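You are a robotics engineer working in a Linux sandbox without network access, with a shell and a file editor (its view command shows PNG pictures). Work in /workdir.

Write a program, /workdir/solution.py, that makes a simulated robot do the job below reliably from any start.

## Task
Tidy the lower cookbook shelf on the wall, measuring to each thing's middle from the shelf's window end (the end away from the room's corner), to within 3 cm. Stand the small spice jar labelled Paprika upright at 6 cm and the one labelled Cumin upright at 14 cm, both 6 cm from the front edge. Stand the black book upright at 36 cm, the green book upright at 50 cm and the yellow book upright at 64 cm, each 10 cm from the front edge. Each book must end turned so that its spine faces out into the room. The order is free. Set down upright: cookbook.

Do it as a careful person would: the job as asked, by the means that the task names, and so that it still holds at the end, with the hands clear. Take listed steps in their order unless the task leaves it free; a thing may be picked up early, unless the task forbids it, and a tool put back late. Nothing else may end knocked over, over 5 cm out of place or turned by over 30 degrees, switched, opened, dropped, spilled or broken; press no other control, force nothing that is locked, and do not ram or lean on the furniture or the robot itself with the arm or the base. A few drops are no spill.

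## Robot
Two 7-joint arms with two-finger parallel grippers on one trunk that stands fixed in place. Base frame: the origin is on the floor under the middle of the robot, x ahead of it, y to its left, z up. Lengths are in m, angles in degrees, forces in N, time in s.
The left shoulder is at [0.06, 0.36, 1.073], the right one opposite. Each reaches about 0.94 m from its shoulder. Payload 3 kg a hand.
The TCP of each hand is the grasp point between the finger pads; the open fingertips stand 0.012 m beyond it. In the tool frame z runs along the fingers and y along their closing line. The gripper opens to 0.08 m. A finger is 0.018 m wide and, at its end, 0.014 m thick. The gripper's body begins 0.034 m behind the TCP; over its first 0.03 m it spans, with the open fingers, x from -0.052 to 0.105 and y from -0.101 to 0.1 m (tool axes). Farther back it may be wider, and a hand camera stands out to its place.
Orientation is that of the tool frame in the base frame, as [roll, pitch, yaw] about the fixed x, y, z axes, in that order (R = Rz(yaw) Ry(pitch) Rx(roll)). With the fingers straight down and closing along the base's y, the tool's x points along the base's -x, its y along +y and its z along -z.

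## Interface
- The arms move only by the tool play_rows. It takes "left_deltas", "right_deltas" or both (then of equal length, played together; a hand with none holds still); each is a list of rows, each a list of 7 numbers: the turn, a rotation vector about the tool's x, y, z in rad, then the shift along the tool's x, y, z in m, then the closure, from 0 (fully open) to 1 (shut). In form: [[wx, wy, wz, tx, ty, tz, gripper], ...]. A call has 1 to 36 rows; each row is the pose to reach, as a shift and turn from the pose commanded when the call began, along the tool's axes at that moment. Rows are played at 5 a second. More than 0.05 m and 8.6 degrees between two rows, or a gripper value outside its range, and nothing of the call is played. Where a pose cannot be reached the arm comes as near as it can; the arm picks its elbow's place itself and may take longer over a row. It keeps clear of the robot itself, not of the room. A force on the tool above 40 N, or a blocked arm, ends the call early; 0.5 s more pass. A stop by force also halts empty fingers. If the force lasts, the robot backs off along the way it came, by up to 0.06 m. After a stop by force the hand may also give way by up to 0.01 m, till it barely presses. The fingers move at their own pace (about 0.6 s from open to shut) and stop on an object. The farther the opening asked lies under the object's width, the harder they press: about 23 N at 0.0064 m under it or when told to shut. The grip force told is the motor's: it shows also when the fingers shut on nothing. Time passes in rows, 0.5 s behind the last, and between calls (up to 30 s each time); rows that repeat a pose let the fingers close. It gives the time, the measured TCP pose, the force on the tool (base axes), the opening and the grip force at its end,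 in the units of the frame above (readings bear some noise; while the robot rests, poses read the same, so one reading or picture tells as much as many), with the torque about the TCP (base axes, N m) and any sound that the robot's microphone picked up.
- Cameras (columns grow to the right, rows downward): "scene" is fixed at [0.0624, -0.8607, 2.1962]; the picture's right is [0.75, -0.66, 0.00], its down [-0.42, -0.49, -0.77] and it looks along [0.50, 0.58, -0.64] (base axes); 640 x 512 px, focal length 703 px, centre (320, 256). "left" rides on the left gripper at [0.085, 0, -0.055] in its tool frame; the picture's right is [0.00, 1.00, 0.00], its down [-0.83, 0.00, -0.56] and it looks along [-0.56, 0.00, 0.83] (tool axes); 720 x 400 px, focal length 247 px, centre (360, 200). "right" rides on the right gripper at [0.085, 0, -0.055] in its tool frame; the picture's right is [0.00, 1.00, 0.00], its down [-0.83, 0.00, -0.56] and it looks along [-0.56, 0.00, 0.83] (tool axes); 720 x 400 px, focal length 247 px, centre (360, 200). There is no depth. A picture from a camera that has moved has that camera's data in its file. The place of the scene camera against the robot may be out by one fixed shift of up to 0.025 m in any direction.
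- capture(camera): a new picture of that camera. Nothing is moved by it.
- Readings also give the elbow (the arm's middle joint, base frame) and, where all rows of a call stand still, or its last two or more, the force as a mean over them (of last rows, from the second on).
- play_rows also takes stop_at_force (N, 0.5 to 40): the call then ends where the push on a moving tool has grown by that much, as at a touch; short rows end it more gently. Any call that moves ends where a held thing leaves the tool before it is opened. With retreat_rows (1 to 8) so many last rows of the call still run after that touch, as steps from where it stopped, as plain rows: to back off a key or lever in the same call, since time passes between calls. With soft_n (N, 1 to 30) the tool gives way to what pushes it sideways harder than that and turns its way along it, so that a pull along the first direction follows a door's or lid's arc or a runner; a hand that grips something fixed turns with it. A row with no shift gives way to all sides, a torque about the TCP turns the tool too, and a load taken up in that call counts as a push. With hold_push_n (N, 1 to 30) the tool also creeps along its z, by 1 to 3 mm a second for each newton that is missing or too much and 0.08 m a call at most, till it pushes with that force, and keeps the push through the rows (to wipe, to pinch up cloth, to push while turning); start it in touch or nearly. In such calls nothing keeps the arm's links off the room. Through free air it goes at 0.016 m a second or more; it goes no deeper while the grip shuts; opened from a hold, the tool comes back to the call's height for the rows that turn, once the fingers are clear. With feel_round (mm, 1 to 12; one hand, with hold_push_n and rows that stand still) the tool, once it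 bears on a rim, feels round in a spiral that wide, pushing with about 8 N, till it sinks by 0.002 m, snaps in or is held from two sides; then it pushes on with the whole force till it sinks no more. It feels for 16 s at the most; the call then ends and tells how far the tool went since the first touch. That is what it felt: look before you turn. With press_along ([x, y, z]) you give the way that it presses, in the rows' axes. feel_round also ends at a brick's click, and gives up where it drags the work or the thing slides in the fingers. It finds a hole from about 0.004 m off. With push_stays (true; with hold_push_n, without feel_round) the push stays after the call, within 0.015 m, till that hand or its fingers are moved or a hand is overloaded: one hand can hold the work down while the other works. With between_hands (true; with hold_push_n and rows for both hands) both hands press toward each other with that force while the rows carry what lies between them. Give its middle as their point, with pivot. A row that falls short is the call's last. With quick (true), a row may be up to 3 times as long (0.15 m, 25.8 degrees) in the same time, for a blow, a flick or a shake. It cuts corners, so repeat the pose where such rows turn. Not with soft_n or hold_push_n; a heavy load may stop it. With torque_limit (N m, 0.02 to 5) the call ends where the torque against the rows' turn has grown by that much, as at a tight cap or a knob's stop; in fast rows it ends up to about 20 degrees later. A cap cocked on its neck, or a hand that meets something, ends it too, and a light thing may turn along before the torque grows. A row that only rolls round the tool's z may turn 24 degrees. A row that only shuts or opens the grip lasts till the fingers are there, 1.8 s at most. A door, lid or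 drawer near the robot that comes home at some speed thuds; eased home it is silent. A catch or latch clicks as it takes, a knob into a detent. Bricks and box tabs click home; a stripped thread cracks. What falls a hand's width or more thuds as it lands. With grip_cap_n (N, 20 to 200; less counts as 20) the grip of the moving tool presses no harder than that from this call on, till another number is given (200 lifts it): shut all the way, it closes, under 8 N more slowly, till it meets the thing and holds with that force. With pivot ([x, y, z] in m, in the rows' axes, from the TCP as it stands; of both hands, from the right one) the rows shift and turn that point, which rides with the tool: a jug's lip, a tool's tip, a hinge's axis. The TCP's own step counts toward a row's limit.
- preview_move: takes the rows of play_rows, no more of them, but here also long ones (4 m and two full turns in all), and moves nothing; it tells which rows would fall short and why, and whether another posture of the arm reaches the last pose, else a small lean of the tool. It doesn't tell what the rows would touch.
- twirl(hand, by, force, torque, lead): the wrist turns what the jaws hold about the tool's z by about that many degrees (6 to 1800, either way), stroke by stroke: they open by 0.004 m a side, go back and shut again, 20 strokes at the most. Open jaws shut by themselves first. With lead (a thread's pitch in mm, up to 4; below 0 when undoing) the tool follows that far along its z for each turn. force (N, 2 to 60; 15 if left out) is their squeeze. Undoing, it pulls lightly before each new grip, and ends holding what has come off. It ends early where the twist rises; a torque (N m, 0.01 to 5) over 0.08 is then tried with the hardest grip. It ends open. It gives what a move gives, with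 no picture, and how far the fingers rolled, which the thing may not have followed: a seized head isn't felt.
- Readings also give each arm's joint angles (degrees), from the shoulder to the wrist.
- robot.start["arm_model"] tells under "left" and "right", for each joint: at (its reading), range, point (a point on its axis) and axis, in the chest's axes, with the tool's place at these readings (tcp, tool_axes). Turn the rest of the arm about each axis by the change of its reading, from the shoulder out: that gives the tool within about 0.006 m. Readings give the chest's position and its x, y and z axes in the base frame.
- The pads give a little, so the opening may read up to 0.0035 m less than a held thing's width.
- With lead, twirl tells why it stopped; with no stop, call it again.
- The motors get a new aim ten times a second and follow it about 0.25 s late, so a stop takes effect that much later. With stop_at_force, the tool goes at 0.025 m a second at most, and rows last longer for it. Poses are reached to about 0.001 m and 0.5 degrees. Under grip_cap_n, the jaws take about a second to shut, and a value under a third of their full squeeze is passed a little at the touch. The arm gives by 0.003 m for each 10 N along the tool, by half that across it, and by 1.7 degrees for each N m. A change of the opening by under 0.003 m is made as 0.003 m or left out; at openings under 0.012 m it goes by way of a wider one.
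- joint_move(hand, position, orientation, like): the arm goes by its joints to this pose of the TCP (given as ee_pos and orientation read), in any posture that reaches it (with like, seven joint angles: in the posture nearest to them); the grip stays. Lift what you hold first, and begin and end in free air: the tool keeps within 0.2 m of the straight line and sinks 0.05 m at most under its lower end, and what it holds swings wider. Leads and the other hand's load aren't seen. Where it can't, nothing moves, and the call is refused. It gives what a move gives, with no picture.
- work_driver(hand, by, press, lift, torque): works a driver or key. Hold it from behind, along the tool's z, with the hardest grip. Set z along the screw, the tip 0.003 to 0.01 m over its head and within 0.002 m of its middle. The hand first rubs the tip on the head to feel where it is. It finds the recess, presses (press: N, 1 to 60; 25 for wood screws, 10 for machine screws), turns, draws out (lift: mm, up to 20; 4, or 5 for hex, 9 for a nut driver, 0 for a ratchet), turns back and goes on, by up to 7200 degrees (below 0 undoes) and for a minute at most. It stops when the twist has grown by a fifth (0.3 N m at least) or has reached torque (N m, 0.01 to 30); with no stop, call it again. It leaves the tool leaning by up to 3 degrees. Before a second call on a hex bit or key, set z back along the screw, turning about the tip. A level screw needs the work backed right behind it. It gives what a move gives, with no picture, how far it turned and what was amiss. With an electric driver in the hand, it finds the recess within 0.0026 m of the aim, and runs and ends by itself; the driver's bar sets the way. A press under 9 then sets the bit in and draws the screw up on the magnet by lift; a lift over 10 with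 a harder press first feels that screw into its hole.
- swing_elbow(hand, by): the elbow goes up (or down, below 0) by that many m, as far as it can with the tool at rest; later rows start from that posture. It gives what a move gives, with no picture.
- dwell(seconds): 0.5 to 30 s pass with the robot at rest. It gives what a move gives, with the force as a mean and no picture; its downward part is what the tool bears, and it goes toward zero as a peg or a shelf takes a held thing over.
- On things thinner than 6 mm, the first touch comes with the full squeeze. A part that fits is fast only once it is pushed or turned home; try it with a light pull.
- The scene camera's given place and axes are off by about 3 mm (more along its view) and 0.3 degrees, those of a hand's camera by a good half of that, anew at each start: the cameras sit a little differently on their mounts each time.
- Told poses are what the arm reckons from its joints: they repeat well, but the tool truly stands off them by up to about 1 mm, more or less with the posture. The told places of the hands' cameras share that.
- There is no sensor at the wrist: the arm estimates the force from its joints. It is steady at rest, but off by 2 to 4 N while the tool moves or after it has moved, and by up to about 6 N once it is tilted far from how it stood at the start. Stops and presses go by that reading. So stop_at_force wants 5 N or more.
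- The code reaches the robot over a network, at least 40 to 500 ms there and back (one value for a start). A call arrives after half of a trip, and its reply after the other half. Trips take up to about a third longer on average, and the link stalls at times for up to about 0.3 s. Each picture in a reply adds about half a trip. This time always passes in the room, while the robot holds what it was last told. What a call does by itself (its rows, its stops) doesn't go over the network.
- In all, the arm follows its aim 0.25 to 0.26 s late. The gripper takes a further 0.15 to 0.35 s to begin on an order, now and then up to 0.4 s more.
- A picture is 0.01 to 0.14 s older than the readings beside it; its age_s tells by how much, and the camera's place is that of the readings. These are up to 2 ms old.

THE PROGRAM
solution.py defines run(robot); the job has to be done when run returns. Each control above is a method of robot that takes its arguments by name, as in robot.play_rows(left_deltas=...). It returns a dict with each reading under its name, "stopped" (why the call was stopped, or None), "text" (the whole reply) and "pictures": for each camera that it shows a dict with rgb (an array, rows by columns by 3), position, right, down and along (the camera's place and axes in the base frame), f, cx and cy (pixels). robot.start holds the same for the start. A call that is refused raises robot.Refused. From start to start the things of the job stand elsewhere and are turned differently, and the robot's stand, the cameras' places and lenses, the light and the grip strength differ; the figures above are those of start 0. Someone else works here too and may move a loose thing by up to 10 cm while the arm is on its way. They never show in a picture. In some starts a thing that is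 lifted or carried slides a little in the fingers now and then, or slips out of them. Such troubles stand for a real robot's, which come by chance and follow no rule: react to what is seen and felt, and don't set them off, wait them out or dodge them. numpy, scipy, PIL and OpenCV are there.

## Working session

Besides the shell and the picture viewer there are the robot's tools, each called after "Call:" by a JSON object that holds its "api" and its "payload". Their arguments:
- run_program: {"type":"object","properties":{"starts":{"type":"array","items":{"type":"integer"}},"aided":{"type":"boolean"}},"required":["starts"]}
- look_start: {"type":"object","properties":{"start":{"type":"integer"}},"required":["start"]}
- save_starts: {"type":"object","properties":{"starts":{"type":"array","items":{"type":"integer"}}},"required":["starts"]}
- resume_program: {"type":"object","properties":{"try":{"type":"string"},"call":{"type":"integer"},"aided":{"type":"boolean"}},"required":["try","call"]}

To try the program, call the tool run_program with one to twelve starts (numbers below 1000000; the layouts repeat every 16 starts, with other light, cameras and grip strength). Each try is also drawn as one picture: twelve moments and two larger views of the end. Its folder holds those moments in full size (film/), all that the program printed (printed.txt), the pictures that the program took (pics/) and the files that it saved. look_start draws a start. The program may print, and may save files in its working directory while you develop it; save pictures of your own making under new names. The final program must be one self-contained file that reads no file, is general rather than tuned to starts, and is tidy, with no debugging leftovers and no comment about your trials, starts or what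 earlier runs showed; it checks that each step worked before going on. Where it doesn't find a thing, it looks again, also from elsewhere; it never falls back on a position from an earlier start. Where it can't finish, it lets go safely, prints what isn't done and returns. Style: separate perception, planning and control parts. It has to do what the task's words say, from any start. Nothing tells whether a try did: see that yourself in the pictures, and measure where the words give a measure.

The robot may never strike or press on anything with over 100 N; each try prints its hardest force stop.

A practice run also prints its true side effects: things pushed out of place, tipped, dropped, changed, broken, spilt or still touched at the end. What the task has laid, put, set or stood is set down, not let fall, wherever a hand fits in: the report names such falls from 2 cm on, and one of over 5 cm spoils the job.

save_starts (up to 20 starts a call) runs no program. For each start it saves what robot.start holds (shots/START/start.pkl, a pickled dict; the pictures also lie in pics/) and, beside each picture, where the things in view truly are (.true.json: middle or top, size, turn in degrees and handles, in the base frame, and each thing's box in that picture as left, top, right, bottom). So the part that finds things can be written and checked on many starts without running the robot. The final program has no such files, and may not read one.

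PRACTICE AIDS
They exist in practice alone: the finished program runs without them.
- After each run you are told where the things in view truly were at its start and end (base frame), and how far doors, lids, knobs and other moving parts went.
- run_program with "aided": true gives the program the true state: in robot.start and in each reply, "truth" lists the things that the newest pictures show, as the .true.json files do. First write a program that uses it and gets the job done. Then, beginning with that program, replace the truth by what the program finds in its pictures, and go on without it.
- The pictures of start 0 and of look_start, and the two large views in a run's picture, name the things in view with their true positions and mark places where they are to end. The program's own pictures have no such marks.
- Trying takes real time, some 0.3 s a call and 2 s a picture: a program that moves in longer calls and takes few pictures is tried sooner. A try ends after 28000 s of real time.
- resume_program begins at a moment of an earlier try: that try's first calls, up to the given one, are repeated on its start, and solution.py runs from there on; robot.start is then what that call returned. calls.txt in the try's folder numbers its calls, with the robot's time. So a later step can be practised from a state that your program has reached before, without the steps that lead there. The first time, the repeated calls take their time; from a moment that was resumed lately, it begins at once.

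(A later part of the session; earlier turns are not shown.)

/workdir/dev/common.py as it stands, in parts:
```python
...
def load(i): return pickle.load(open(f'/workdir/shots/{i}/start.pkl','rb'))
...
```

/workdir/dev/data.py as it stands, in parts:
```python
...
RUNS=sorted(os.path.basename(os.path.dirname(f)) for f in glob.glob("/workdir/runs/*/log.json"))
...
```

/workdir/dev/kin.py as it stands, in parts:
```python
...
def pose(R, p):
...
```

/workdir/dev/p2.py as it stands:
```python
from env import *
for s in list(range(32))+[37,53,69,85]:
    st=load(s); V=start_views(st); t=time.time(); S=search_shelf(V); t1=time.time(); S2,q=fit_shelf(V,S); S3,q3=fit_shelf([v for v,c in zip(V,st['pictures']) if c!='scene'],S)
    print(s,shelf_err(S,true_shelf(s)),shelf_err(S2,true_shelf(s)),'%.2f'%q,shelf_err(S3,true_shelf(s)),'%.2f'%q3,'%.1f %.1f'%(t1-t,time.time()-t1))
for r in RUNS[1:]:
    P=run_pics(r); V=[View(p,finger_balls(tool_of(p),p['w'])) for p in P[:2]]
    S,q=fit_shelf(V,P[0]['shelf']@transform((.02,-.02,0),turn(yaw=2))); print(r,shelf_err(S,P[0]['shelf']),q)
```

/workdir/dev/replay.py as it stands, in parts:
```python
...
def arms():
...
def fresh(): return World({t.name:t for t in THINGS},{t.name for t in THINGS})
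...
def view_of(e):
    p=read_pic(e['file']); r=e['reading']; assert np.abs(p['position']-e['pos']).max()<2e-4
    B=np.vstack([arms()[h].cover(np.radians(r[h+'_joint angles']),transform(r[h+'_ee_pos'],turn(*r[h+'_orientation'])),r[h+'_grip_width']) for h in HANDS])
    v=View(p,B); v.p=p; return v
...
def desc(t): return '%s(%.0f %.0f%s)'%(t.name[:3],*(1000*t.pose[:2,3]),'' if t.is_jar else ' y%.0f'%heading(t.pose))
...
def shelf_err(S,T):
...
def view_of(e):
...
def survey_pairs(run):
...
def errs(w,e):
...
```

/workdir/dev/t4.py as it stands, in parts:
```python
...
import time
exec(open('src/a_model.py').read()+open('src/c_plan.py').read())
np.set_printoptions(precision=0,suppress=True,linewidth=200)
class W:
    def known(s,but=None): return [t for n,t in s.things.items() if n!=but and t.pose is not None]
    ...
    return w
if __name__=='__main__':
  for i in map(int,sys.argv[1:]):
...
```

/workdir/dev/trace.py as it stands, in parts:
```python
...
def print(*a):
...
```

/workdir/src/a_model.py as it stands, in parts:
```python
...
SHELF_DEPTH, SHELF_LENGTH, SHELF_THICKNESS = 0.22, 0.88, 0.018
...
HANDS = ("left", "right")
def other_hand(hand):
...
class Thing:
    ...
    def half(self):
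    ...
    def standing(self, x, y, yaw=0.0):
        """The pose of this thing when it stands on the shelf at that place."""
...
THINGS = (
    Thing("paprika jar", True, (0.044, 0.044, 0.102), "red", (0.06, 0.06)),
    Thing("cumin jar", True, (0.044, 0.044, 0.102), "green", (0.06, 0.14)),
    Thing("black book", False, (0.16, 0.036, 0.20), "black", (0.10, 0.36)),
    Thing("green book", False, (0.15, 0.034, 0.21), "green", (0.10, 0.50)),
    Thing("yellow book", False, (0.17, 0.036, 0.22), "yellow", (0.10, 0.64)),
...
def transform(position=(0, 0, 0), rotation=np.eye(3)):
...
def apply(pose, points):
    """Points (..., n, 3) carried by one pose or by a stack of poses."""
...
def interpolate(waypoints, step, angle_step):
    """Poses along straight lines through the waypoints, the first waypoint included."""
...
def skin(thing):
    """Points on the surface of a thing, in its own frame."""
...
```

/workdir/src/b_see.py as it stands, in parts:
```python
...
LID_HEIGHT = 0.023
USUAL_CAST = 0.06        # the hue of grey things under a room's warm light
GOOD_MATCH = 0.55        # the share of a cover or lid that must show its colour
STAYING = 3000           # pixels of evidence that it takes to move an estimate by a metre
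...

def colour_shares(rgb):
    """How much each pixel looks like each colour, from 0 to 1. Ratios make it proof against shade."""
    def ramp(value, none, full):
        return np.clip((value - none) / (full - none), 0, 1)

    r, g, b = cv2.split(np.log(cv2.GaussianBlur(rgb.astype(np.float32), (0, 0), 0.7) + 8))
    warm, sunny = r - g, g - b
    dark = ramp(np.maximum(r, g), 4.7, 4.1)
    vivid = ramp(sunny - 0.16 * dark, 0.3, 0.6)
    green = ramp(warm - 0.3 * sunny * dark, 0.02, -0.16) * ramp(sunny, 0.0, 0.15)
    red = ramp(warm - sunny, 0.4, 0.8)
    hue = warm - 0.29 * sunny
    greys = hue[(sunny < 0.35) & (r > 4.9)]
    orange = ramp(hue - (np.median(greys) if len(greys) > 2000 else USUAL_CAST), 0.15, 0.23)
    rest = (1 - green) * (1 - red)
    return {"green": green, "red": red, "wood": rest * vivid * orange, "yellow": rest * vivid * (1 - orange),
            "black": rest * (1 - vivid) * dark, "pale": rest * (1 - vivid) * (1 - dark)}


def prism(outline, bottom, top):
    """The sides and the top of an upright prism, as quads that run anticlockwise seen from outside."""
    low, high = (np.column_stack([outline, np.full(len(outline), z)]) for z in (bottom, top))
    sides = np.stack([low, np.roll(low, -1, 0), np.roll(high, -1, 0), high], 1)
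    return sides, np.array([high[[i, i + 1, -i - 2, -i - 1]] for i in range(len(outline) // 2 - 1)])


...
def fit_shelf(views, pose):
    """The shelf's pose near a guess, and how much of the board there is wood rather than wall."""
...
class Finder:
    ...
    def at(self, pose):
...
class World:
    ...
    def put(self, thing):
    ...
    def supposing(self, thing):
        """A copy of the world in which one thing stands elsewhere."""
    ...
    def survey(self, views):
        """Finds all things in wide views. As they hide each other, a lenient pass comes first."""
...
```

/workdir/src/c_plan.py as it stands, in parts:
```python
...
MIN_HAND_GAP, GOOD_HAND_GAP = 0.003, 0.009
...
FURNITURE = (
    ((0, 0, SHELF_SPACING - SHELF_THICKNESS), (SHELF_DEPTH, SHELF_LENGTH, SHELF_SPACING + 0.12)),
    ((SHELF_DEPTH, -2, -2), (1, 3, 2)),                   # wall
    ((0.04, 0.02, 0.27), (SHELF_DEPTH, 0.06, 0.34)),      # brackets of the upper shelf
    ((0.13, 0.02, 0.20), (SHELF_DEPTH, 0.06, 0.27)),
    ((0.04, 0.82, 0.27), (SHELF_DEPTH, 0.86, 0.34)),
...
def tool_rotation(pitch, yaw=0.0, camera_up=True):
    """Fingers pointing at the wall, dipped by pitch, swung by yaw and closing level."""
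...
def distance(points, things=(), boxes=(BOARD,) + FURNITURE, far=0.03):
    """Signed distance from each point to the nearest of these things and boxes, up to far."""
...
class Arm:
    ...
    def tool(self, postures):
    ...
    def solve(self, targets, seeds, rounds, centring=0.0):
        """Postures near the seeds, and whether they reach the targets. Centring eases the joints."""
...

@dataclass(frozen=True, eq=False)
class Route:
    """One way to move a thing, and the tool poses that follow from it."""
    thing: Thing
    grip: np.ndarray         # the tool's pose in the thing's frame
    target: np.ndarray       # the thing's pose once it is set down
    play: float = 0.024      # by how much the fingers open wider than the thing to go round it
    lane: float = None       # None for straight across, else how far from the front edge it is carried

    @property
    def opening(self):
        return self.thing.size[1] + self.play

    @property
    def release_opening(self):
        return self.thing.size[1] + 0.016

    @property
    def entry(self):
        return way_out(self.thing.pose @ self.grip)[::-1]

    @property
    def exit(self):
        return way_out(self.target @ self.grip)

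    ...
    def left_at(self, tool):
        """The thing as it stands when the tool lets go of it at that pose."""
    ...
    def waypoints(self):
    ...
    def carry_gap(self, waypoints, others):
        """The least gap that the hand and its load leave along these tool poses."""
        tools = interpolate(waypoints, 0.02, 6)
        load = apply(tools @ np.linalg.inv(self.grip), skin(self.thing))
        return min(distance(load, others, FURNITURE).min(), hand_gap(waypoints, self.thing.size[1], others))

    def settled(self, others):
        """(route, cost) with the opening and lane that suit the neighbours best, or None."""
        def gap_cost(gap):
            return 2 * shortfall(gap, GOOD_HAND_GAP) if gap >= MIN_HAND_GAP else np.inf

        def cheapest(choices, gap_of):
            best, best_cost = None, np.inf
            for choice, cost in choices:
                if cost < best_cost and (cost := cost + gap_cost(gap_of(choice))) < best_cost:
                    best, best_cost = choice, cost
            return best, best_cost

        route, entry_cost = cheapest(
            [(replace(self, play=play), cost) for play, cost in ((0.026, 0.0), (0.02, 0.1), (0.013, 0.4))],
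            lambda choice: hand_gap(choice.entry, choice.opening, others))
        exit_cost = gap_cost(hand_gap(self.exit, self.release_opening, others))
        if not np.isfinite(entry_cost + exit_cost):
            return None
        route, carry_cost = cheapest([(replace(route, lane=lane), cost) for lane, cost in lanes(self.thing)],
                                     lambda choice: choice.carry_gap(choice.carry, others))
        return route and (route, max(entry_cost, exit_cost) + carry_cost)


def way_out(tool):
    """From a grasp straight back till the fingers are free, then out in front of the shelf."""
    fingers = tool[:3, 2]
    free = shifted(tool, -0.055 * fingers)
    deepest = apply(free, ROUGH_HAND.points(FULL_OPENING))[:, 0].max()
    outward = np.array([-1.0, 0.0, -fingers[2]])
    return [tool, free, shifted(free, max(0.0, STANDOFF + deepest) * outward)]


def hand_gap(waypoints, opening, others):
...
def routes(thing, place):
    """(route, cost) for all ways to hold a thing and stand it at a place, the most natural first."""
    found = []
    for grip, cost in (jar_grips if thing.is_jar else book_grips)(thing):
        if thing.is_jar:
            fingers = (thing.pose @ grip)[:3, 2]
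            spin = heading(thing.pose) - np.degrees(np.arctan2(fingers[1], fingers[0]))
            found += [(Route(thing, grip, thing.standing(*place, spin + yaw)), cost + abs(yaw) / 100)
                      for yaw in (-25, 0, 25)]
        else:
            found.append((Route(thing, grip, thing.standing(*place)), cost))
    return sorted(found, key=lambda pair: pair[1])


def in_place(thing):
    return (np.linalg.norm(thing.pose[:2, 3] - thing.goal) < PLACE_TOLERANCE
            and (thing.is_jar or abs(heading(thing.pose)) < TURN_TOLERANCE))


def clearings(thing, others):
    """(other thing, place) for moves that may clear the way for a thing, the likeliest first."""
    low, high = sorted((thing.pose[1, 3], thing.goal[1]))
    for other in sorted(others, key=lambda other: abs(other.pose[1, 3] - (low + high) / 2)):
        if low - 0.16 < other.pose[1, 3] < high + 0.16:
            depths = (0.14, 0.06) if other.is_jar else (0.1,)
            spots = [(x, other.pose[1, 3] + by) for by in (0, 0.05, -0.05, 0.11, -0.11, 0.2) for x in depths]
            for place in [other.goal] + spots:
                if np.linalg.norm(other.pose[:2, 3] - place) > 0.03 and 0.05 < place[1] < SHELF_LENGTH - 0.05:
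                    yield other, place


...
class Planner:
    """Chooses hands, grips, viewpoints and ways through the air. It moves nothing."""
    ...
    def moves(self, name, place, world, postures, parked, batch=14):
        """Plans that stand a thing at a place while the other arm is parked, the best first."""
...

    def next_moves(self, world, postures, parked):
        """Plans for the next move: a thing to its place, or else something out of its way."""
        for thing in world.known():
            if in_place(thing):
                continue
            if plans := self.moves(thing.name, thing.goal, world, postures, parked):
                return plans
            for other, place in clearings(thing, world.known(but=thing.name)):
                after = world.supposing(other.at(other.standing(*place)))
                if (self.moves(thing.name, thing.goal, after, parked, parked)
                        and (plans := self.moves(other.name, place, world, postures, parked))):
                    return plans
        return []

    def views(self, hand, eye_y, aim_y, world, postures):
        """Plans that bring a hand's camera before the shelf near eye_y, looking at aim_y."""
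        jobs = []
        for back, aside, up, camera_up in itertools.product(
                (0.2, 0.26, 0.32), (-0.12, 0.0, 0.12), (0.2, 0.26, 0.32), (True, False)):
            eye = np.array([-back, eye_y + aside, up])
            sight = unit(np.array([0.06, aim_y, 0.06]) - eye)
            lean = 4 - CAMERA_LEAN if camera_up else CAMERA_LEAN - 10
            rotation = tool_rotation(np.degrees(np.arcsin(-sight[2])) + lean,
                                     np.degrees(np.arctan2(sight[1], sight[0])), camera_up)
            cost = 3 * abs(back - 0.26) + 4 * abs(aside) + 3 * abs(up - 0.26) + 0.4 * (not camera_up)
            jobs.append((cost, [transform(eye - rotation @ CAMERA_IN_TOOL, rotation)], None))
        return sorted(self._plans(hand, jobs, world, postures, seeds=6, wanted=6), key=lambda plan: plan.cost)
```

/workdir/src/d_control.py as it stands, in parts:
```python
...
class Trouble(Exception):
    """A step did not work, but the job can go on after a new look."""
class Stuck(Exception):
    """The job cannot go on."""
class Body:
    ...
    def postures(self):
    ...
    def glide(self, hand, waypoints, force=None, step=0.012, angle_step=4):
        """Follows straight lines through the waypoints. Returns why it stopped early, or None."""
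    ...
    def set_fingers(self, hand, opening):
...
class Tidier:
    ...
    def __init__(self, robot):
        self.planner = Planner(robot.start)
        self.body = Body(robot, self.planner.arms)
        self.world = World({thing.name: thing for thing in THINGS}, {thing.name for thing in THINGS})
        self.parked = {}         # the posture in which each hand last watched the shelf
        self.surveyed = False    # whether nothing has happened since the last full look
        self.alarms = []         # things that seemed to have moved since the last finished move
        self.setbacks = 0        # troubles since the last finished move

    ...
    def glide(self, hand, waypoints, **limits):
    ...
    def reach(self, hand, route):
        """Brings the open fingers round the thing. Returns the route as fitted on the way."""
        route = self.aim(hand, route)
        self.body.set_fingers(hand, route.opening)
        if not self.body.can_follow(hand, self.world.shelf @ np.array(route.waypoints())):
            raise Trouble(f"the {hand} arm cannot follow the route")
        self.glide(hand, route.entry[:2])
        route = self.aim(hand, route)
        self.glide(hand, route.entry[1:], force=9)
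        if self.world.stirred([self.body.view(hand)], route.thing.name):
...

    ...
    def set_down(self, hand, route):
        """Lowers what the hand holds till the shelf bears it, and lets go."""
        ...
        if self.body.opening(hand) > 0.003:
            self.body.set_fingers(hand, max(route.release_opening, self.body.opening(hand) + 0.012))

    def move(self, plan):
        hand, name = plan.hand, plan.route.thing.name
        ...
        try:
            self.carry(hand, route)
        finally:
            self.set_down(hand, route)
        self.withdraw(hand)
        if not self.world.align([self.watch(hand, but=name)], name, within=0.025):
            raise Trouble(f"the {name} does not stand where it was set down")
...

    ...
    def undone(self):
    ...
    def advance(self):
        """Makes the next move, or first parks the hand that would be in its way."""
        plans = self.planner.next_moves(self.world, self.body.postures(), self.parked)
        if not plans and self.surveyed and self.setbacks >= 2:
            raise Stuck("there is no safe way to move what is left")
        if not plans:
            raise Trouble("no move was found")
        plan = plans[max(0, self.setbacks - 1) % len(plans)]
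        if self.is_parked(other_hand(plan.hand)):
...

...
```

```bash
cd /workdir; python3 - <<'EOF'
p='src/b_see.py'; s=open(p).read()
old=s[s.index("def colour_shares(rgb):"):s.index("def prism(")]
new='''def white_balanced(rgb):
    """The picture, smoothed, with its pale parts brought to the usual tint of the walls."""
    image = cv2.GaussianBlur(rgb.astype(np.float32), (0, 0), 0.7)
    red, green, blue = cv2.split(image)
    pale = image[(blue > 0.53 * green) & (green > 0.6 * red) & (red > 115) & (red < 240)]
    return image * np.float32(WALL_TINT / np.median(pale / pale[:, 1:2], axis=0) if len(pale) > 2000 else 1)


def colour_shares(rgb):
    """How much each pixel looks like each colour, from 0 to 1. Ratios make it proof against shade."""
    def ramp(value, none, full):
        return np.clip((value - none) / (full - none), 0, 1)

    r, g, b = cv2.split(np.log(white_balanced(rgb) + 8))
    warm, sunny, dark = r - g, g - b, ramp(np.maximum(r, g), 4.7, 4.1)
    green = ramp(warm - 0.3 * sunny * dark, 0.02, -0.16) * ramp(sunny, 0.0, 0.15)
    red = ramp(warm - sunny, 0.4, 0.8)
    orange, vivid = ramp(warm - 0.29 * sunny, 0.21, 0.29), sunny - 0.16 * dark
    wood, yellow = orange * ramp(vivid, 0.3, 0.6), (1 - orange) * ramp(vivid, 0.4, 0.65)
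    rest, dull = (1 - green) * (1 - red), 1 - wood - yellow
    return {"green": green, "red": red, "wood": rest * wood, "yellow": rest * yellow,
            "black": rest * dull * dark, "pale": rest * dull * (1 - dark)}


'''
s=s.replace(old,new).replace("USUAL_CAST = 0.06        # the hue of grey things under a room's warm light\n","WALL_TINT = (1.13, 1.0, 0.81)\n")
open(p,'w').write(s)
EOF
cat > dev/q5.py <<'EOF'
from replay import *
from t4 import true_world as start_world
E=[]; quiet='-q' in sys.argv; runs=[a for a in sys.argv[1:] if a[0]!='-']
for run in runs or RUNS[1:]:
    P,pairs=survey_pairs(run); V=[view_of(P[n]) for n in pairs[0]]; w=fresh(); w.shelf=fit_shelf(V,P[pairs[0][0]]['S'])[0]
    st=int(run.split('start')[1])%16
    for k,pr in enumerate(pairs):
        e=P[pr[1]]
        if not e['true']:
            if k==0: e['true']={n:(t.pose[:3,3],0,0) for n,t in start_world(st).things.items()}
            elif k==len(pairs)-1: e['true']={t.name:(np.array([*t.goal,0]),0,0) for t in THINGS}
        V=[view_of(P[n]) for n in pr]; w.survey(V); line=errs(w,e); vals=[abs(int(x)) for x in re.findall(r'-?\d+',line)] or [0]
        E.append(max(vals))
        if not quiet or max(vals)>7 or 'L' in line: print(run.rjust(13),k,line,shelf_err(w.shelf,e['S']) if k==0 else '')
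print(len(E),np.percentile(E,(50,90,100)))
EOF
(python3 dev/q5.py -q > /tmp/q5.txt 2>&1 & python3 dev/q12.py; wait; cat /tmp/q5.txt; python3 dev/p2.py 2>&1 | head -36 | awk '{print}' | cut -c1-100 | tr -s ' ' | awk 'NR%3==0')
```

```text
2178
   010_start4 2   -1   1     |  -3   2     |   8   8   1 |  -2  -1   2 |  -2   1   2  
 013_start101 1   -1  -2     |  -0  -3     |   8   1  -1 |  -5   1  -1 |   2  -2   1  
 013_start102 1  -11   5     |  -9   1     |  -4   3  -0 |  -6   2   1 |  -4   2   1  
 013_start103 2    2   4     |  -5   4     | -13  -0   0 |  -3   1   2 |  -0   1   1  
 013_start104 2   -8  -0     |  -3  -2     |   3  -3  -1 |  -1  -2  -0 |   3  -0  -0  
 013_start113 1    8  -3     |   5  -4     |   9   2   1 |  -2  -2   2 |  -7  -4   2  
 013_start114 1    6  -9     |   8  -5     |   4  -5   1 |   1  -7   2 |  -1  -5   2  
65 [ 4.  8. 13.]
2 [-5.5 38.5 0. 3. ] [11.3 6.5 0. 0.7] 0.82 [ 3.2 8.1 0. -0.1] 0.76 0.6 0.1
5 [-5. -0. 0. -0.] [2.1 4.1 0. 0.8] 0.79 [-0.8 5.7 0. 0.1] 0.79 0.6 0.2
8 [-6.9 16.1 0. 3. ] [ 9.9 -1. 0. 0.2] 0.89 [ 4.3 0. 0. -0.3] 0.88 0.6 0.1
11 [-30. 0. 0. 0.] [6.5 4.8 0. 0.5] 0.80 [ 0.3 5.6 0. -0.3] 0.74 0.6 0.1
14 [-4.2 13.5 0. 3. ] [6.2 6. 0. 0.5] 0.82 [2.6 2.3 0. 0. ] 0.75 0.6 0.1
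17 [-6.9 16.1 0. 3. ] [ 9.7 4.1 0. -0.2] 0.72 [5.1 7.6 0. 0.2] 0.71 0.6 0.1
20 [-4.2 13.5 0. 3. ] [4.1 0.1 0. 0.1] 0.76 [ 1.4 7.4 0. -0.3] 0.71 0.6 0.1
23 [-9.4 13.4 0. 3. ] [ 3.7 -0.1 0. 0.3] 0.67 [ 1.4 4.3 0. -0.1] 0.73 0.6 0.1
26 [-4.1 10.9 0. 3. ] [3.9 6.4 0. 0.3] 0.83 [ 2.3 9. 0. -0. ] 0.75 0.6 0.2
29 [ -2.7 -16.7 0. 3. ] [0.5 7.8 0. 0.4] 0.72 [-1.1 -4.7 0. -0. ] 0.73 0.6 0.1
37 [-4. 8.3 0. 3. ] [ 1.3 19. 0. 0.3] 0.70 [-0.3 2.5 0. -0. ] 0.66 0.6 0.2
85 [-5. -0. 0. -0.] [-5. 2. 0. -0.5] 0.72 [-1.8 2.1 0. 0.1] 0.64 0.6 0.2
```

```bash
cd /workdir; cat > dev/t7.py <<'EOF'
"""offline: whole job with one random disturbance"""
from replay import *
from t4 import true_world as start_world
WATCH={"left": (0.72, 0.6), "right": (0.1, 0.25)}
def make(i):
    w=fresh(); s=start_world(i); w.shelf=s.shelf
    for n,t in s.things.items(): w.put(w.things[n].at(t.pose))
    w.lost=set(); return w
def disturb(w,name,rng,margin=.004):
    T=w.things[name]
    for _ in range(500):
        a=rng.uniform(0,6.283); d=rng.uniform(.03,.1); x,y=T.pose[:2,3]+d*np.array([np.cos(a),np.sin(a)])
        N=T.at(T.standing(x,y,0 if T.is_jar else rng.choice([0,rng.uniform(-15,15)]))); pts=apply(N.pose,skin(N))
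        if x<(0.022 if T.is_jar else .055) or not .025<y<.855 or pts[:,0].max()>.218: continue
        if distance(pts,w.known(but=name),FURNITURE).min()<margin: continue
        if min(distance(apply(o.pose,skin(o)),[N],()).min() for o in w.known(but=name))<margin: continue
        w.put(N); return
def simulate(w,st,hook=None):
    P=Planner(st); q={h:np.radians(st[h+'_joint angles']) for h in HANDS}; parked={}; log=[]
    def park(h):
        v=P.views(h,*WATCH[h],w,q)
        if not v: log.append('NOVIEW'+h); return False
        q[h]=parked[h]=v[0].postures[-1]; return True
    if not (park('right') and park('left')): return False,log
    fails=0
    for k in range(20):
        if all(in_place(t) for t in w.known()): return True,log
        if hook and hook(w,log): park('right'); park('left')
        pl=P.next_moves(w,q,parked)
        if not pl:
            fails+=1; log.append('none')
            if fails>1: return False,log
            park('right'); park('left'); continue
        p=pl[0]; o=other_hand(p.hand)
        if np.abs(q[o]-parked[o]).max()>.1: park(o); continue
        r=p.route; s=p.postures[-1:]
        for tp in interpolate(r.waypoints(),0.05,10): s,_=P.arms[p.hand].solve((w.shelf@tp)[None],s,8)
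        q[p.hand]=s[0]; w.put(r.thing.at(r.target) if not r.thing.is_jar else r.thing.at(r.thing.standing(*r.target[:2,3])))
        log.append(r.thing.name[:3]+p.hand[0].upper()+('' if np.allclose(r.target[:2,3],r.thing.goal) else '*')+'%.1f'%p.cost)
    return False,log
if __name__=='__main__':
  for seed in range(int(sys.argv[1]),int(sys.argv[2])):
    rng=np.random.default_rng(seed); i=seed%16; w=make(i); stage=int(rng.integers(5)); done=[]
    for T in THINGS[:stage]: w.put(T.at(T.standing(*T.goal)))
    name=THINGS[stage if rng.random()<.7 else int(rng.integers(5))].name; disturb(w,name,rng); d=[desc(t) for t in w.known()]
    t=time.time(); ok,log=simulate(w,load(i))
    print(seed,i,'ok ' if ok else 'BAD',name[:3],' '.join(log),'%.0fs'%(time.time()-t),'' if ok else ' '.join(d),flush=True)
EOF
export OMP_NUM_THREADS=1; (timeout 560 python3 dev/t7.py 0 40 > /tmp/a.txt 2>&1 & timeout 560 python3 dev/t7.py 40 80 > /tmp/b.txt 2>&1; wait); cat /tmp/a.txt /tmp/b.txt | wc -l; cat /tmp/a.txt /tmp/b.txt | grep -e BAD -e '\*' -e none -e Error
```

```text
79
4 4 BAD gre none none 15s pap(60 60) cum(60 140) bla(100 360 y0) gre(115 684 y3) yel(90 779 y0)
5 5 ok  yel yelL*3.6 greL2.5 yelL2.7 5s 
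16 0 BAD bla none none 17s pap(60 60) cum(60 140) bla(130 633 y4) gre(80 689 y0) yel(90 779 y0)
17 1 BAD gre none none 14s pap(60 60) cum(60 140) bla(100 360 y0) gre(128 694 y3) yel(90 779 y0)
19 3 BAD bla none none 19s pap(60 60) cum(60 140) bla(80 637 y0) gre(80 689 y0) yel(90 779 y0)
22 6 BAD gre none none 17s pap(60 60) cum(60 140) bla(100 360 y0) gre(129 660 y0) yel(90 779 y0)
40 8 BAD bla none none 22s pap(60 60) cum(60 140) bla(117 591 y6) gre(80 689 y0) yel(90 779 y0)
44 12 BAD gre none none 18s pap(60 60) cum(60 140) bla(100 360 y0) gre(106 657 y0) yel(90 779 y0)
47 15 BAD gre papR1.1 cumR1.4 blaL0.6 none none 28s pap(60 320) cum(47 542) bla(85 603 y0) gre(110 682 y4) yel(90 779 y0)
50 2 BAD gre none none 7s pap(60 60) cum(60 140) bla(100 360 y0) gre(107 716 y0) yel(90 779 y0)
53 5 ok  pap cumR*1.2 papR1.7 cumR1.6 greL3.0 yelL2.7 21s 
60 12 ok  pap cumR1.4 cumR*1.7 papR1.7 cumR1.3 blaL0.8 greL2.1 yelL1.7 64s 
62 14 BAD gre blaR1.8 none none 15s pap(60 60) cum(60 140) bla(85 603 y0) gre(66 725 y0) yel(90 779 y0)
64 0 BAD bla none none 25s pap(60 60) cum(60 140) bla(133 624 y11) gre(80 689 y0) yel(90 779 y0)
67 3 BAD gre none none 18s pap(60 60) cum(60 140) bla(100 360 y0) gre(119 665 y0) yel(90 779 y0)
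68 4 BAD bla none none 24s pap(60 60) cum(60 140) bla(103 640 y0) gre(80 689 y0) yel(90 779 y0)
```

```bash
cd /workdir; python3 - <<'EOF'
p='src/c_plan.py'; s=open(p).read()
def rep(old,new):
    global s
    assert s.count(old)==1,(s.count(old),old); s=s.replace(old,new)
rep('''    @property
    def opening(self):
        return self.thing.size[1] + self.play

    @property
    def release_opening(self):
        return self.thing.size[1] + 0.016
''','''    @property
    def openings(self):
        """Of the fingers: on the way in, while they move the thing, and on the way out."""
        return self.thing.size[1] + np.array([self.play, 0.0, 0.016])
''')
rep("hand_gap(waypoints, self.thing.size[1], others))","hand_gap(waypoints, self.openings[1], others))")
rep("hand_gap(choice.entry, choice.opening, others))","hand_gap(choice.entry, choice.openings[0], others))")
rep("hand_gap(self.exit, self.release_opening, others))","hand_gap(self.exit, self.openings[2], others))")
rep('''def way_out(tool):''','''class Push(Route):
    """A route on which shut fingers slide a book toward the wall by its spine."""
    openings = (0.0, 0.0, 0.0)

    @property
    def carry(self):
        return [self.thing.pose @ self.grip, self.target @ self.grip]


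def way_out(tool):''')
rep('''            found.append((Route(thing, grip, thing.standing(*place)), cost))
''','''            found.append((Route(thing, grip, thing.standing(*place)), cost))
    inward, aside = place - thing.pose[:2, 3]
    if not thing.is_jar and inward > 0.01 and abs(aside) < 0.002:
        for pitch in (0, 10, 20):
            touch = transform((-thing.half[0] - 0.016, 0, 0.1 - thing.half[2]), tool_rotation(pitch))
            found.append((Push(thing, touch, thing.pose @ transform((inward, 0, 0))), 1.0))
''')
old=s[s.index("def clearings(thing, others):"):s.index("@dataclass(frozen=True, eq=False)\nclass Plan:")]
rep(old,'''def clearings(thing, place, others):
    """(other thing, free spot) for moves that may clear a thing's way to a place, the likeliest first."""
    low, high = sorted((thing.pose[1, 3], place[1]))
    for other in sorted(others, key=lambda other: abs(other.pose[1, 3] - thing.pose[1, 3])):
        x, y = other.pose[:2, 3]
        deepest = SHELF_DEPTH - other.half[0] - 0.012
        depths = (0.06, 0.14) if other.is_jar else (x, min(x + 0.034, deepest), deepest)
        shifts = (0, 0.05, -0.05, 0.11, -0.11, 0.2) + (() if other.is_jar else (0.02, -0.02))
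        spots = dict.fromkeys((depth, y + shift) for shift in sorted(shifts, key=abs) for depth in depths)
        rest = [thing] + [third for third in others if third is not other]
        for spot in [other.goal, *spots] if low - 0.16 < y < high + 0.16 else ():
            if (np.hypot(spot[0] - x, spot[1] - y) > 0.015 and 0.05 < spot[1] < SHELF_LENGTH - 0.05
                    and distance(apply(other.standing(*spot), skin(other)), rest, FURNITURE).min() > MIN_HAND_GAP):
                yield other, spot


''')
old=s[s.index("    def next_moves(self"):s.index("    def views(self")]
rep(old,'''    def _first_moves(self, name, place, detours, world, postures, parked):
        """Plans for the first of so many moves out of the way that let a thing go to a place."""
        if detours == 0:
            return self.moves(name, place, world, postures, parked)
        for other, spot in clearings(world.things[name], place, world.known(but=name)):
            if (self.moves(name, place, world.supposing(other.at(other.standing(*spot))), parked, parked)
                    and (plans := self._first_moves(other.name, spot, detours - 1, world, postures, parked))):
                return plans
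        return []

    def next_moves(self, names, world, postures, parked):
        """(name, plans) for the first of these things that can be brought nearer to its place, or None."""
        for name, detours in itertools.product(names, range(3)):
            if plans := self._first_moves(name, world.things[name].goal, detours, world, postures, parked):
                return name, plans
        return None

''')
open(p,'w').write(s)

p='src/d_control.py'; s=open(p).read()
rep("self.body.set_fingers(hand, route.opening)","self.body.set_fingers(hand, route.openings[0])")
rep("max(route.release_opening, ","max(route.openings[2], ")
rep('''    def move(self, plan):''','''    def push(self, hand, route):
        try:
            self.glide(hand, route.carry, force=14)
        finally:
            self.world.put(route.left_at(self.tool(hand)))

    def move(self, plan):''')
rep('''        try:
            self.carry(hand, route)
        finally:
            self.set_down(hand, route)
''','''        if isinstance(route, Push):
            self.push(hand, route)
        else:
            try:
                self.carry(hand, route)
            finally:
                self.set_down(hand, route)
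''')
rep('''        plans = self.planner.next_moves(self.world, self.body.postures(), self.parked)
        if not plans and self.surveyed and self.setbacks >= 2:
            raise Stuck("there is no safe way to move what is left")
        if not plans:
            raise Trouble("no move was found")
''','''        names = sorted(self.undone(), key=lambda name: name != self.focus)
        found = self.planner.next_moves(names, self.world, self.body.postures(), self.parked)
        if not found and self.surveyed and self.setbacks >= 2:
            raise Stuck("there is no safe way to move what is left")
        if not found:
            raise Trouble("no move was found")
        self.focus, plans = found
''')
rep('''        self.surveyed = False    # whether''','''        self.focus = None        # the thing for whose sake the last move was made
        self.surveyed = False    # whether''')
open(p,'w').write(s)

p='dev/t7.py'; s=open(p).read()
rep("        pl=P.next_moves(w,q,parked)\n","        pl=P.next_moves(sorted([t.name for t in w.known() if not in_place(t)],key=lambda n:n!=focus),w,q,parked)\n")
rep("        p=pl[0]; o=","        focus,pl=pl; p=pl[0]; o=")
rep("    fails=0\n","    fails=0; focus=None\n")
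rep("else '*')","else '>' if isinstance(r,Push) else '*')")
rep("range(int(sys.argv[1]),int(sys.argv[2]))","eval(sys.argv[1])")
open(p,'w').write(s)
EOF
export OMP_NUM_THREADS=1; (timeout 570 python3 dev/t7.py 4,16,17,19,22,40,53 > /tmp/a.txt 2>&1 & timeout 570 python3 dev/t7.py 44,47,50,62,64,67,68,60 > /tmp/b.txt 2>&1; wait); cat /tmp/a.txt /tmp/b.txt
```

```text
4 4 ok  gre yelL>2.9 greL0.8 yelL0.9 10s 
16 0 BAD bla yelL>3.6 greL>2.2 blaL1.8 none none 57s pap(60 60) cum(60 140) bla(130 633 y4) gre(80 689 y0) yel(90 779 y0)
17 1 ok  gre yelL>2.5 greL2.0 yelL0.7 8s 
19 3 ok  bla greR>1.3 blaR0.5 yelL>2.0 greR0.6 yelL1.1 24s 
22 6 BAD gre none none 47s pap(60 60) cum(60 140) bla(100 360 y0) gre(129 660 y0) yel(90 779 y0)
40 8 ok  bla greL>3.4 blaL0.4 yelL>1.6 greL1.5 yelL0.7 12s 
53 5 ok  pap cumR*1.2 papR1.7 cumR1.6 greL2.9 yelL2.4 18s 
44 12 ok  gre yelL>4.5 greL1.5 yelL1.2 8s 
47 15 ok  gre papR1.1 cumR1.4 blaL0.6 yelL>2.3 greL0.5 yelL0.6 19s 
50 2 ok  gre yelL>2.2 greL2.1 yelL0.7 8s 
62 14 BAD gre blaR1.8 greR>1.5 none none 39s pap(60 60) cum(60 140) bla(85 603 y0) gre(66 725 y0) yel(90 779 y0)
64 0 ok  bla greR>1.3 blaR0.8 yelL*2.2 greR0.8 yelL1.1 23s 
67 3 ok  gre yelL>2.1 greR0.8 yelL1.7 14s 
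68 4 BAD bla yelL>3.6 greL>2.1 blaL1.1 none none 50s pap(60 60) cum(60 140) bla(103 640 y0) gre(80 689 y0) yel(90 779 y0)
60 12 ok  pap blaR*1.7 cumL*0.8 papR2.0 cumR2.2 blaL2.0 greL2.1 yelL1.7 60s 
```

```bash
cd /workdir; ls; wc -l src/*; cat src/a_model.py
```

```text
dev
pics
runs
shots
solution.py
src
start0
view
  143 src/a_model.py
  403 src/b_see.py
  517 src/c_plan.py
  297 src/d_control.py
 1360 total
"""Tidy the lower cookbook shelf: two spice jars and three books go to their places.

Things are described in the shelf frame: its origin is the corner of the shelf's top at the
window end of the front edge, x runs to the wall, y along the shelf and z up.
"""
import itertools
from dataclasses import dataclass, replace

import cv2
import numpy as np
from scipy.ndimage import map_coordinates
from scipy.spatial.transform import Rotation

# ======================================================================================
# The job and the room (metres)
# ======================================================================================

SHELF_DEPTH, SHELF_LENGTH, SHELF_THICKNESS = 0.22, 0.88, 0.018
SHELF_HEIGHT = 1.16      # of the lower shelf's top above the floor
SHELF_SPACING = 0.36     # from the lower shelf's top to the upper one's
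HANDS = ("left", "right")


def other_hand(hand):
    return HANDS[1 - HANDS.index(hand)]


@dataclass(frozen=True, eq=False)
class Thing:
    """A jar or a book. Its frame sits in its middle, z up; a book's spine faces along -x."""
    name: str
    is_jar: bool
    size: tuple
    colour: str
    goal: tuple              # (from the front edge, from the window end)
    pose: np.ndarray = None

    @property
    def half(self):
        return np.array(self.size) / 2

    def at(self, pose):
        return replace(self, pose=pose)

    def standing(self, x, y, yaw=0.0):
        """The pose of this thing when it stands on the shelf at that place."""
        return transform((x, y, self.half[2]), turn(yaw=yaw))


THINGS = (
    Thing("paprika jar", True, (0.044, 0.044, 0.102), "red", (0.06, 0.06)),
    Thing("cumin jar", True, (0.044, 0.044, 0.102), "green", (0.06, 0.14)),
    Thing("black book", False, (0.16, 0.036, 0.20), "black", (0.10, 0.36)),
    Thing("green book", False, (0.15, 0.034, 0.21), "green", (0.10, 0.50)),
    Thing("yellow book", False, (0.17, 0.036, 0.22), "yellow", (0.10, 0.64)),
)


# ======================================================================================
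# Geometry
# ======================================================================================

def turn(roll=0.0, pitch=0.0, yaw=0.0):
    return Rotation.from_euler("xyz", (roll, pitch, yaw), degrees=True).as_matrix()


def transform(position=(0, 0, 0), rotation=np.eye(3)):
    pose = np.eye(4)
    pose[:3, :3], pose[:3, 3] = rotation, position
    return pose


def shifted(pose, by):
    return transform(by) @ pose


def apply(pose, points):
    """Points (..., n, 3) carried by one pose or by a stack of poses."""
    return points @ np.swapaxes(pose[..., :3, :3], -1, -2) + pose[..., None, :3, 3]


def unit(vectors):
    return vectors / np.maximum(np.linalg.norm(vectors, axis=-1, keepdims=True), 1e-12)


def heading(pose):
    return np.degrees(np.arctan2(pose[1, 0], pose[0, 0]))


def tilt(pose):
    return np.degrees(np.arccos(np.clip(pose[2, 2], -1, 1)))


def apart(pose, other):
    return np.linalg.norm(pose[:3, 3] - other[:3, 3])


def grid(*axes):
    return np.stack(np.meshgrid(*axes, indexing="ij"), -1).reshape(-1, len(axes))


def interpolate(waypoints, step, angle_step):
    """Poses along straight lines through the waypoints, the first waypoint included."""
    poses = [waypoints[0]]
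    for a, b in zip(waypoints, waypoints[1:]):
        shift = b[:3, 3] - a[:3, 3]
        spin = Rotation.from_matrix(b[:3, :3] @ a[:3, :3].T).as_rotvec()
        count = max(1.0, np.linalg.norm(shift) / step, np.degrees(np.linalg.norm(spin)) / angle_step)
        shares = np.linspace(0, 1, int(np.ceil(count - 1e-6)) + 1)[1:]
        rotations = Rotation.from_rotvec(shares[:, None] * spin).as_matrix() @ a[:3, :3]
        poses += [transform(a[:3, 3] + s * shift, r) for s, r in zip(shares, rotations)]
    return np.array(poses)


def box_surface(low, high, spacing):
    """Points all over the surface of a box."""
    low, high = np.array(low, float), np.array(high, float)
    counts = np.ceil((high - low) / spacing).astype(int) + 1
    points = grid(*(np.linspace(a, b, n) for a, b, n in zip(low, high, counts)))
    return points[(np.isclose(points, low) | np.isclose(points, high)).any(1)]


def box_distance(points, half):
    outside = np.abs(points) - half
    return np.linalg.norm(np.maximum(outside, 0), axis=-1) + np.minimum(outside.max(-1), 0)


def thing_distance(points, thing):
    local = (points - thing.pose[:3, 3]) @ thing.pose[:3, :3]
    if thing.is_jar:
        return box_distance(np.stack([np.hypot(local[..., 0], local[..., 1]), local[..., 2]], -1),
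                            thing.half[1:])
    return box_distance(local, thing.half)


def skin(thing):
    """Points on the surface of a thing, in its own frame."""
    if not thing.is_jar:
        return box_surface(-thing.half, thing.half, 0.018)
    angle, z = grid(np.linspace(0, 2 * np.pi, 16, endpoint=False), np.linspace(-1, 1, 6)).T
    return np.stack([np.cos(angle), np.sin(angle), z], -1) * thing.half
```

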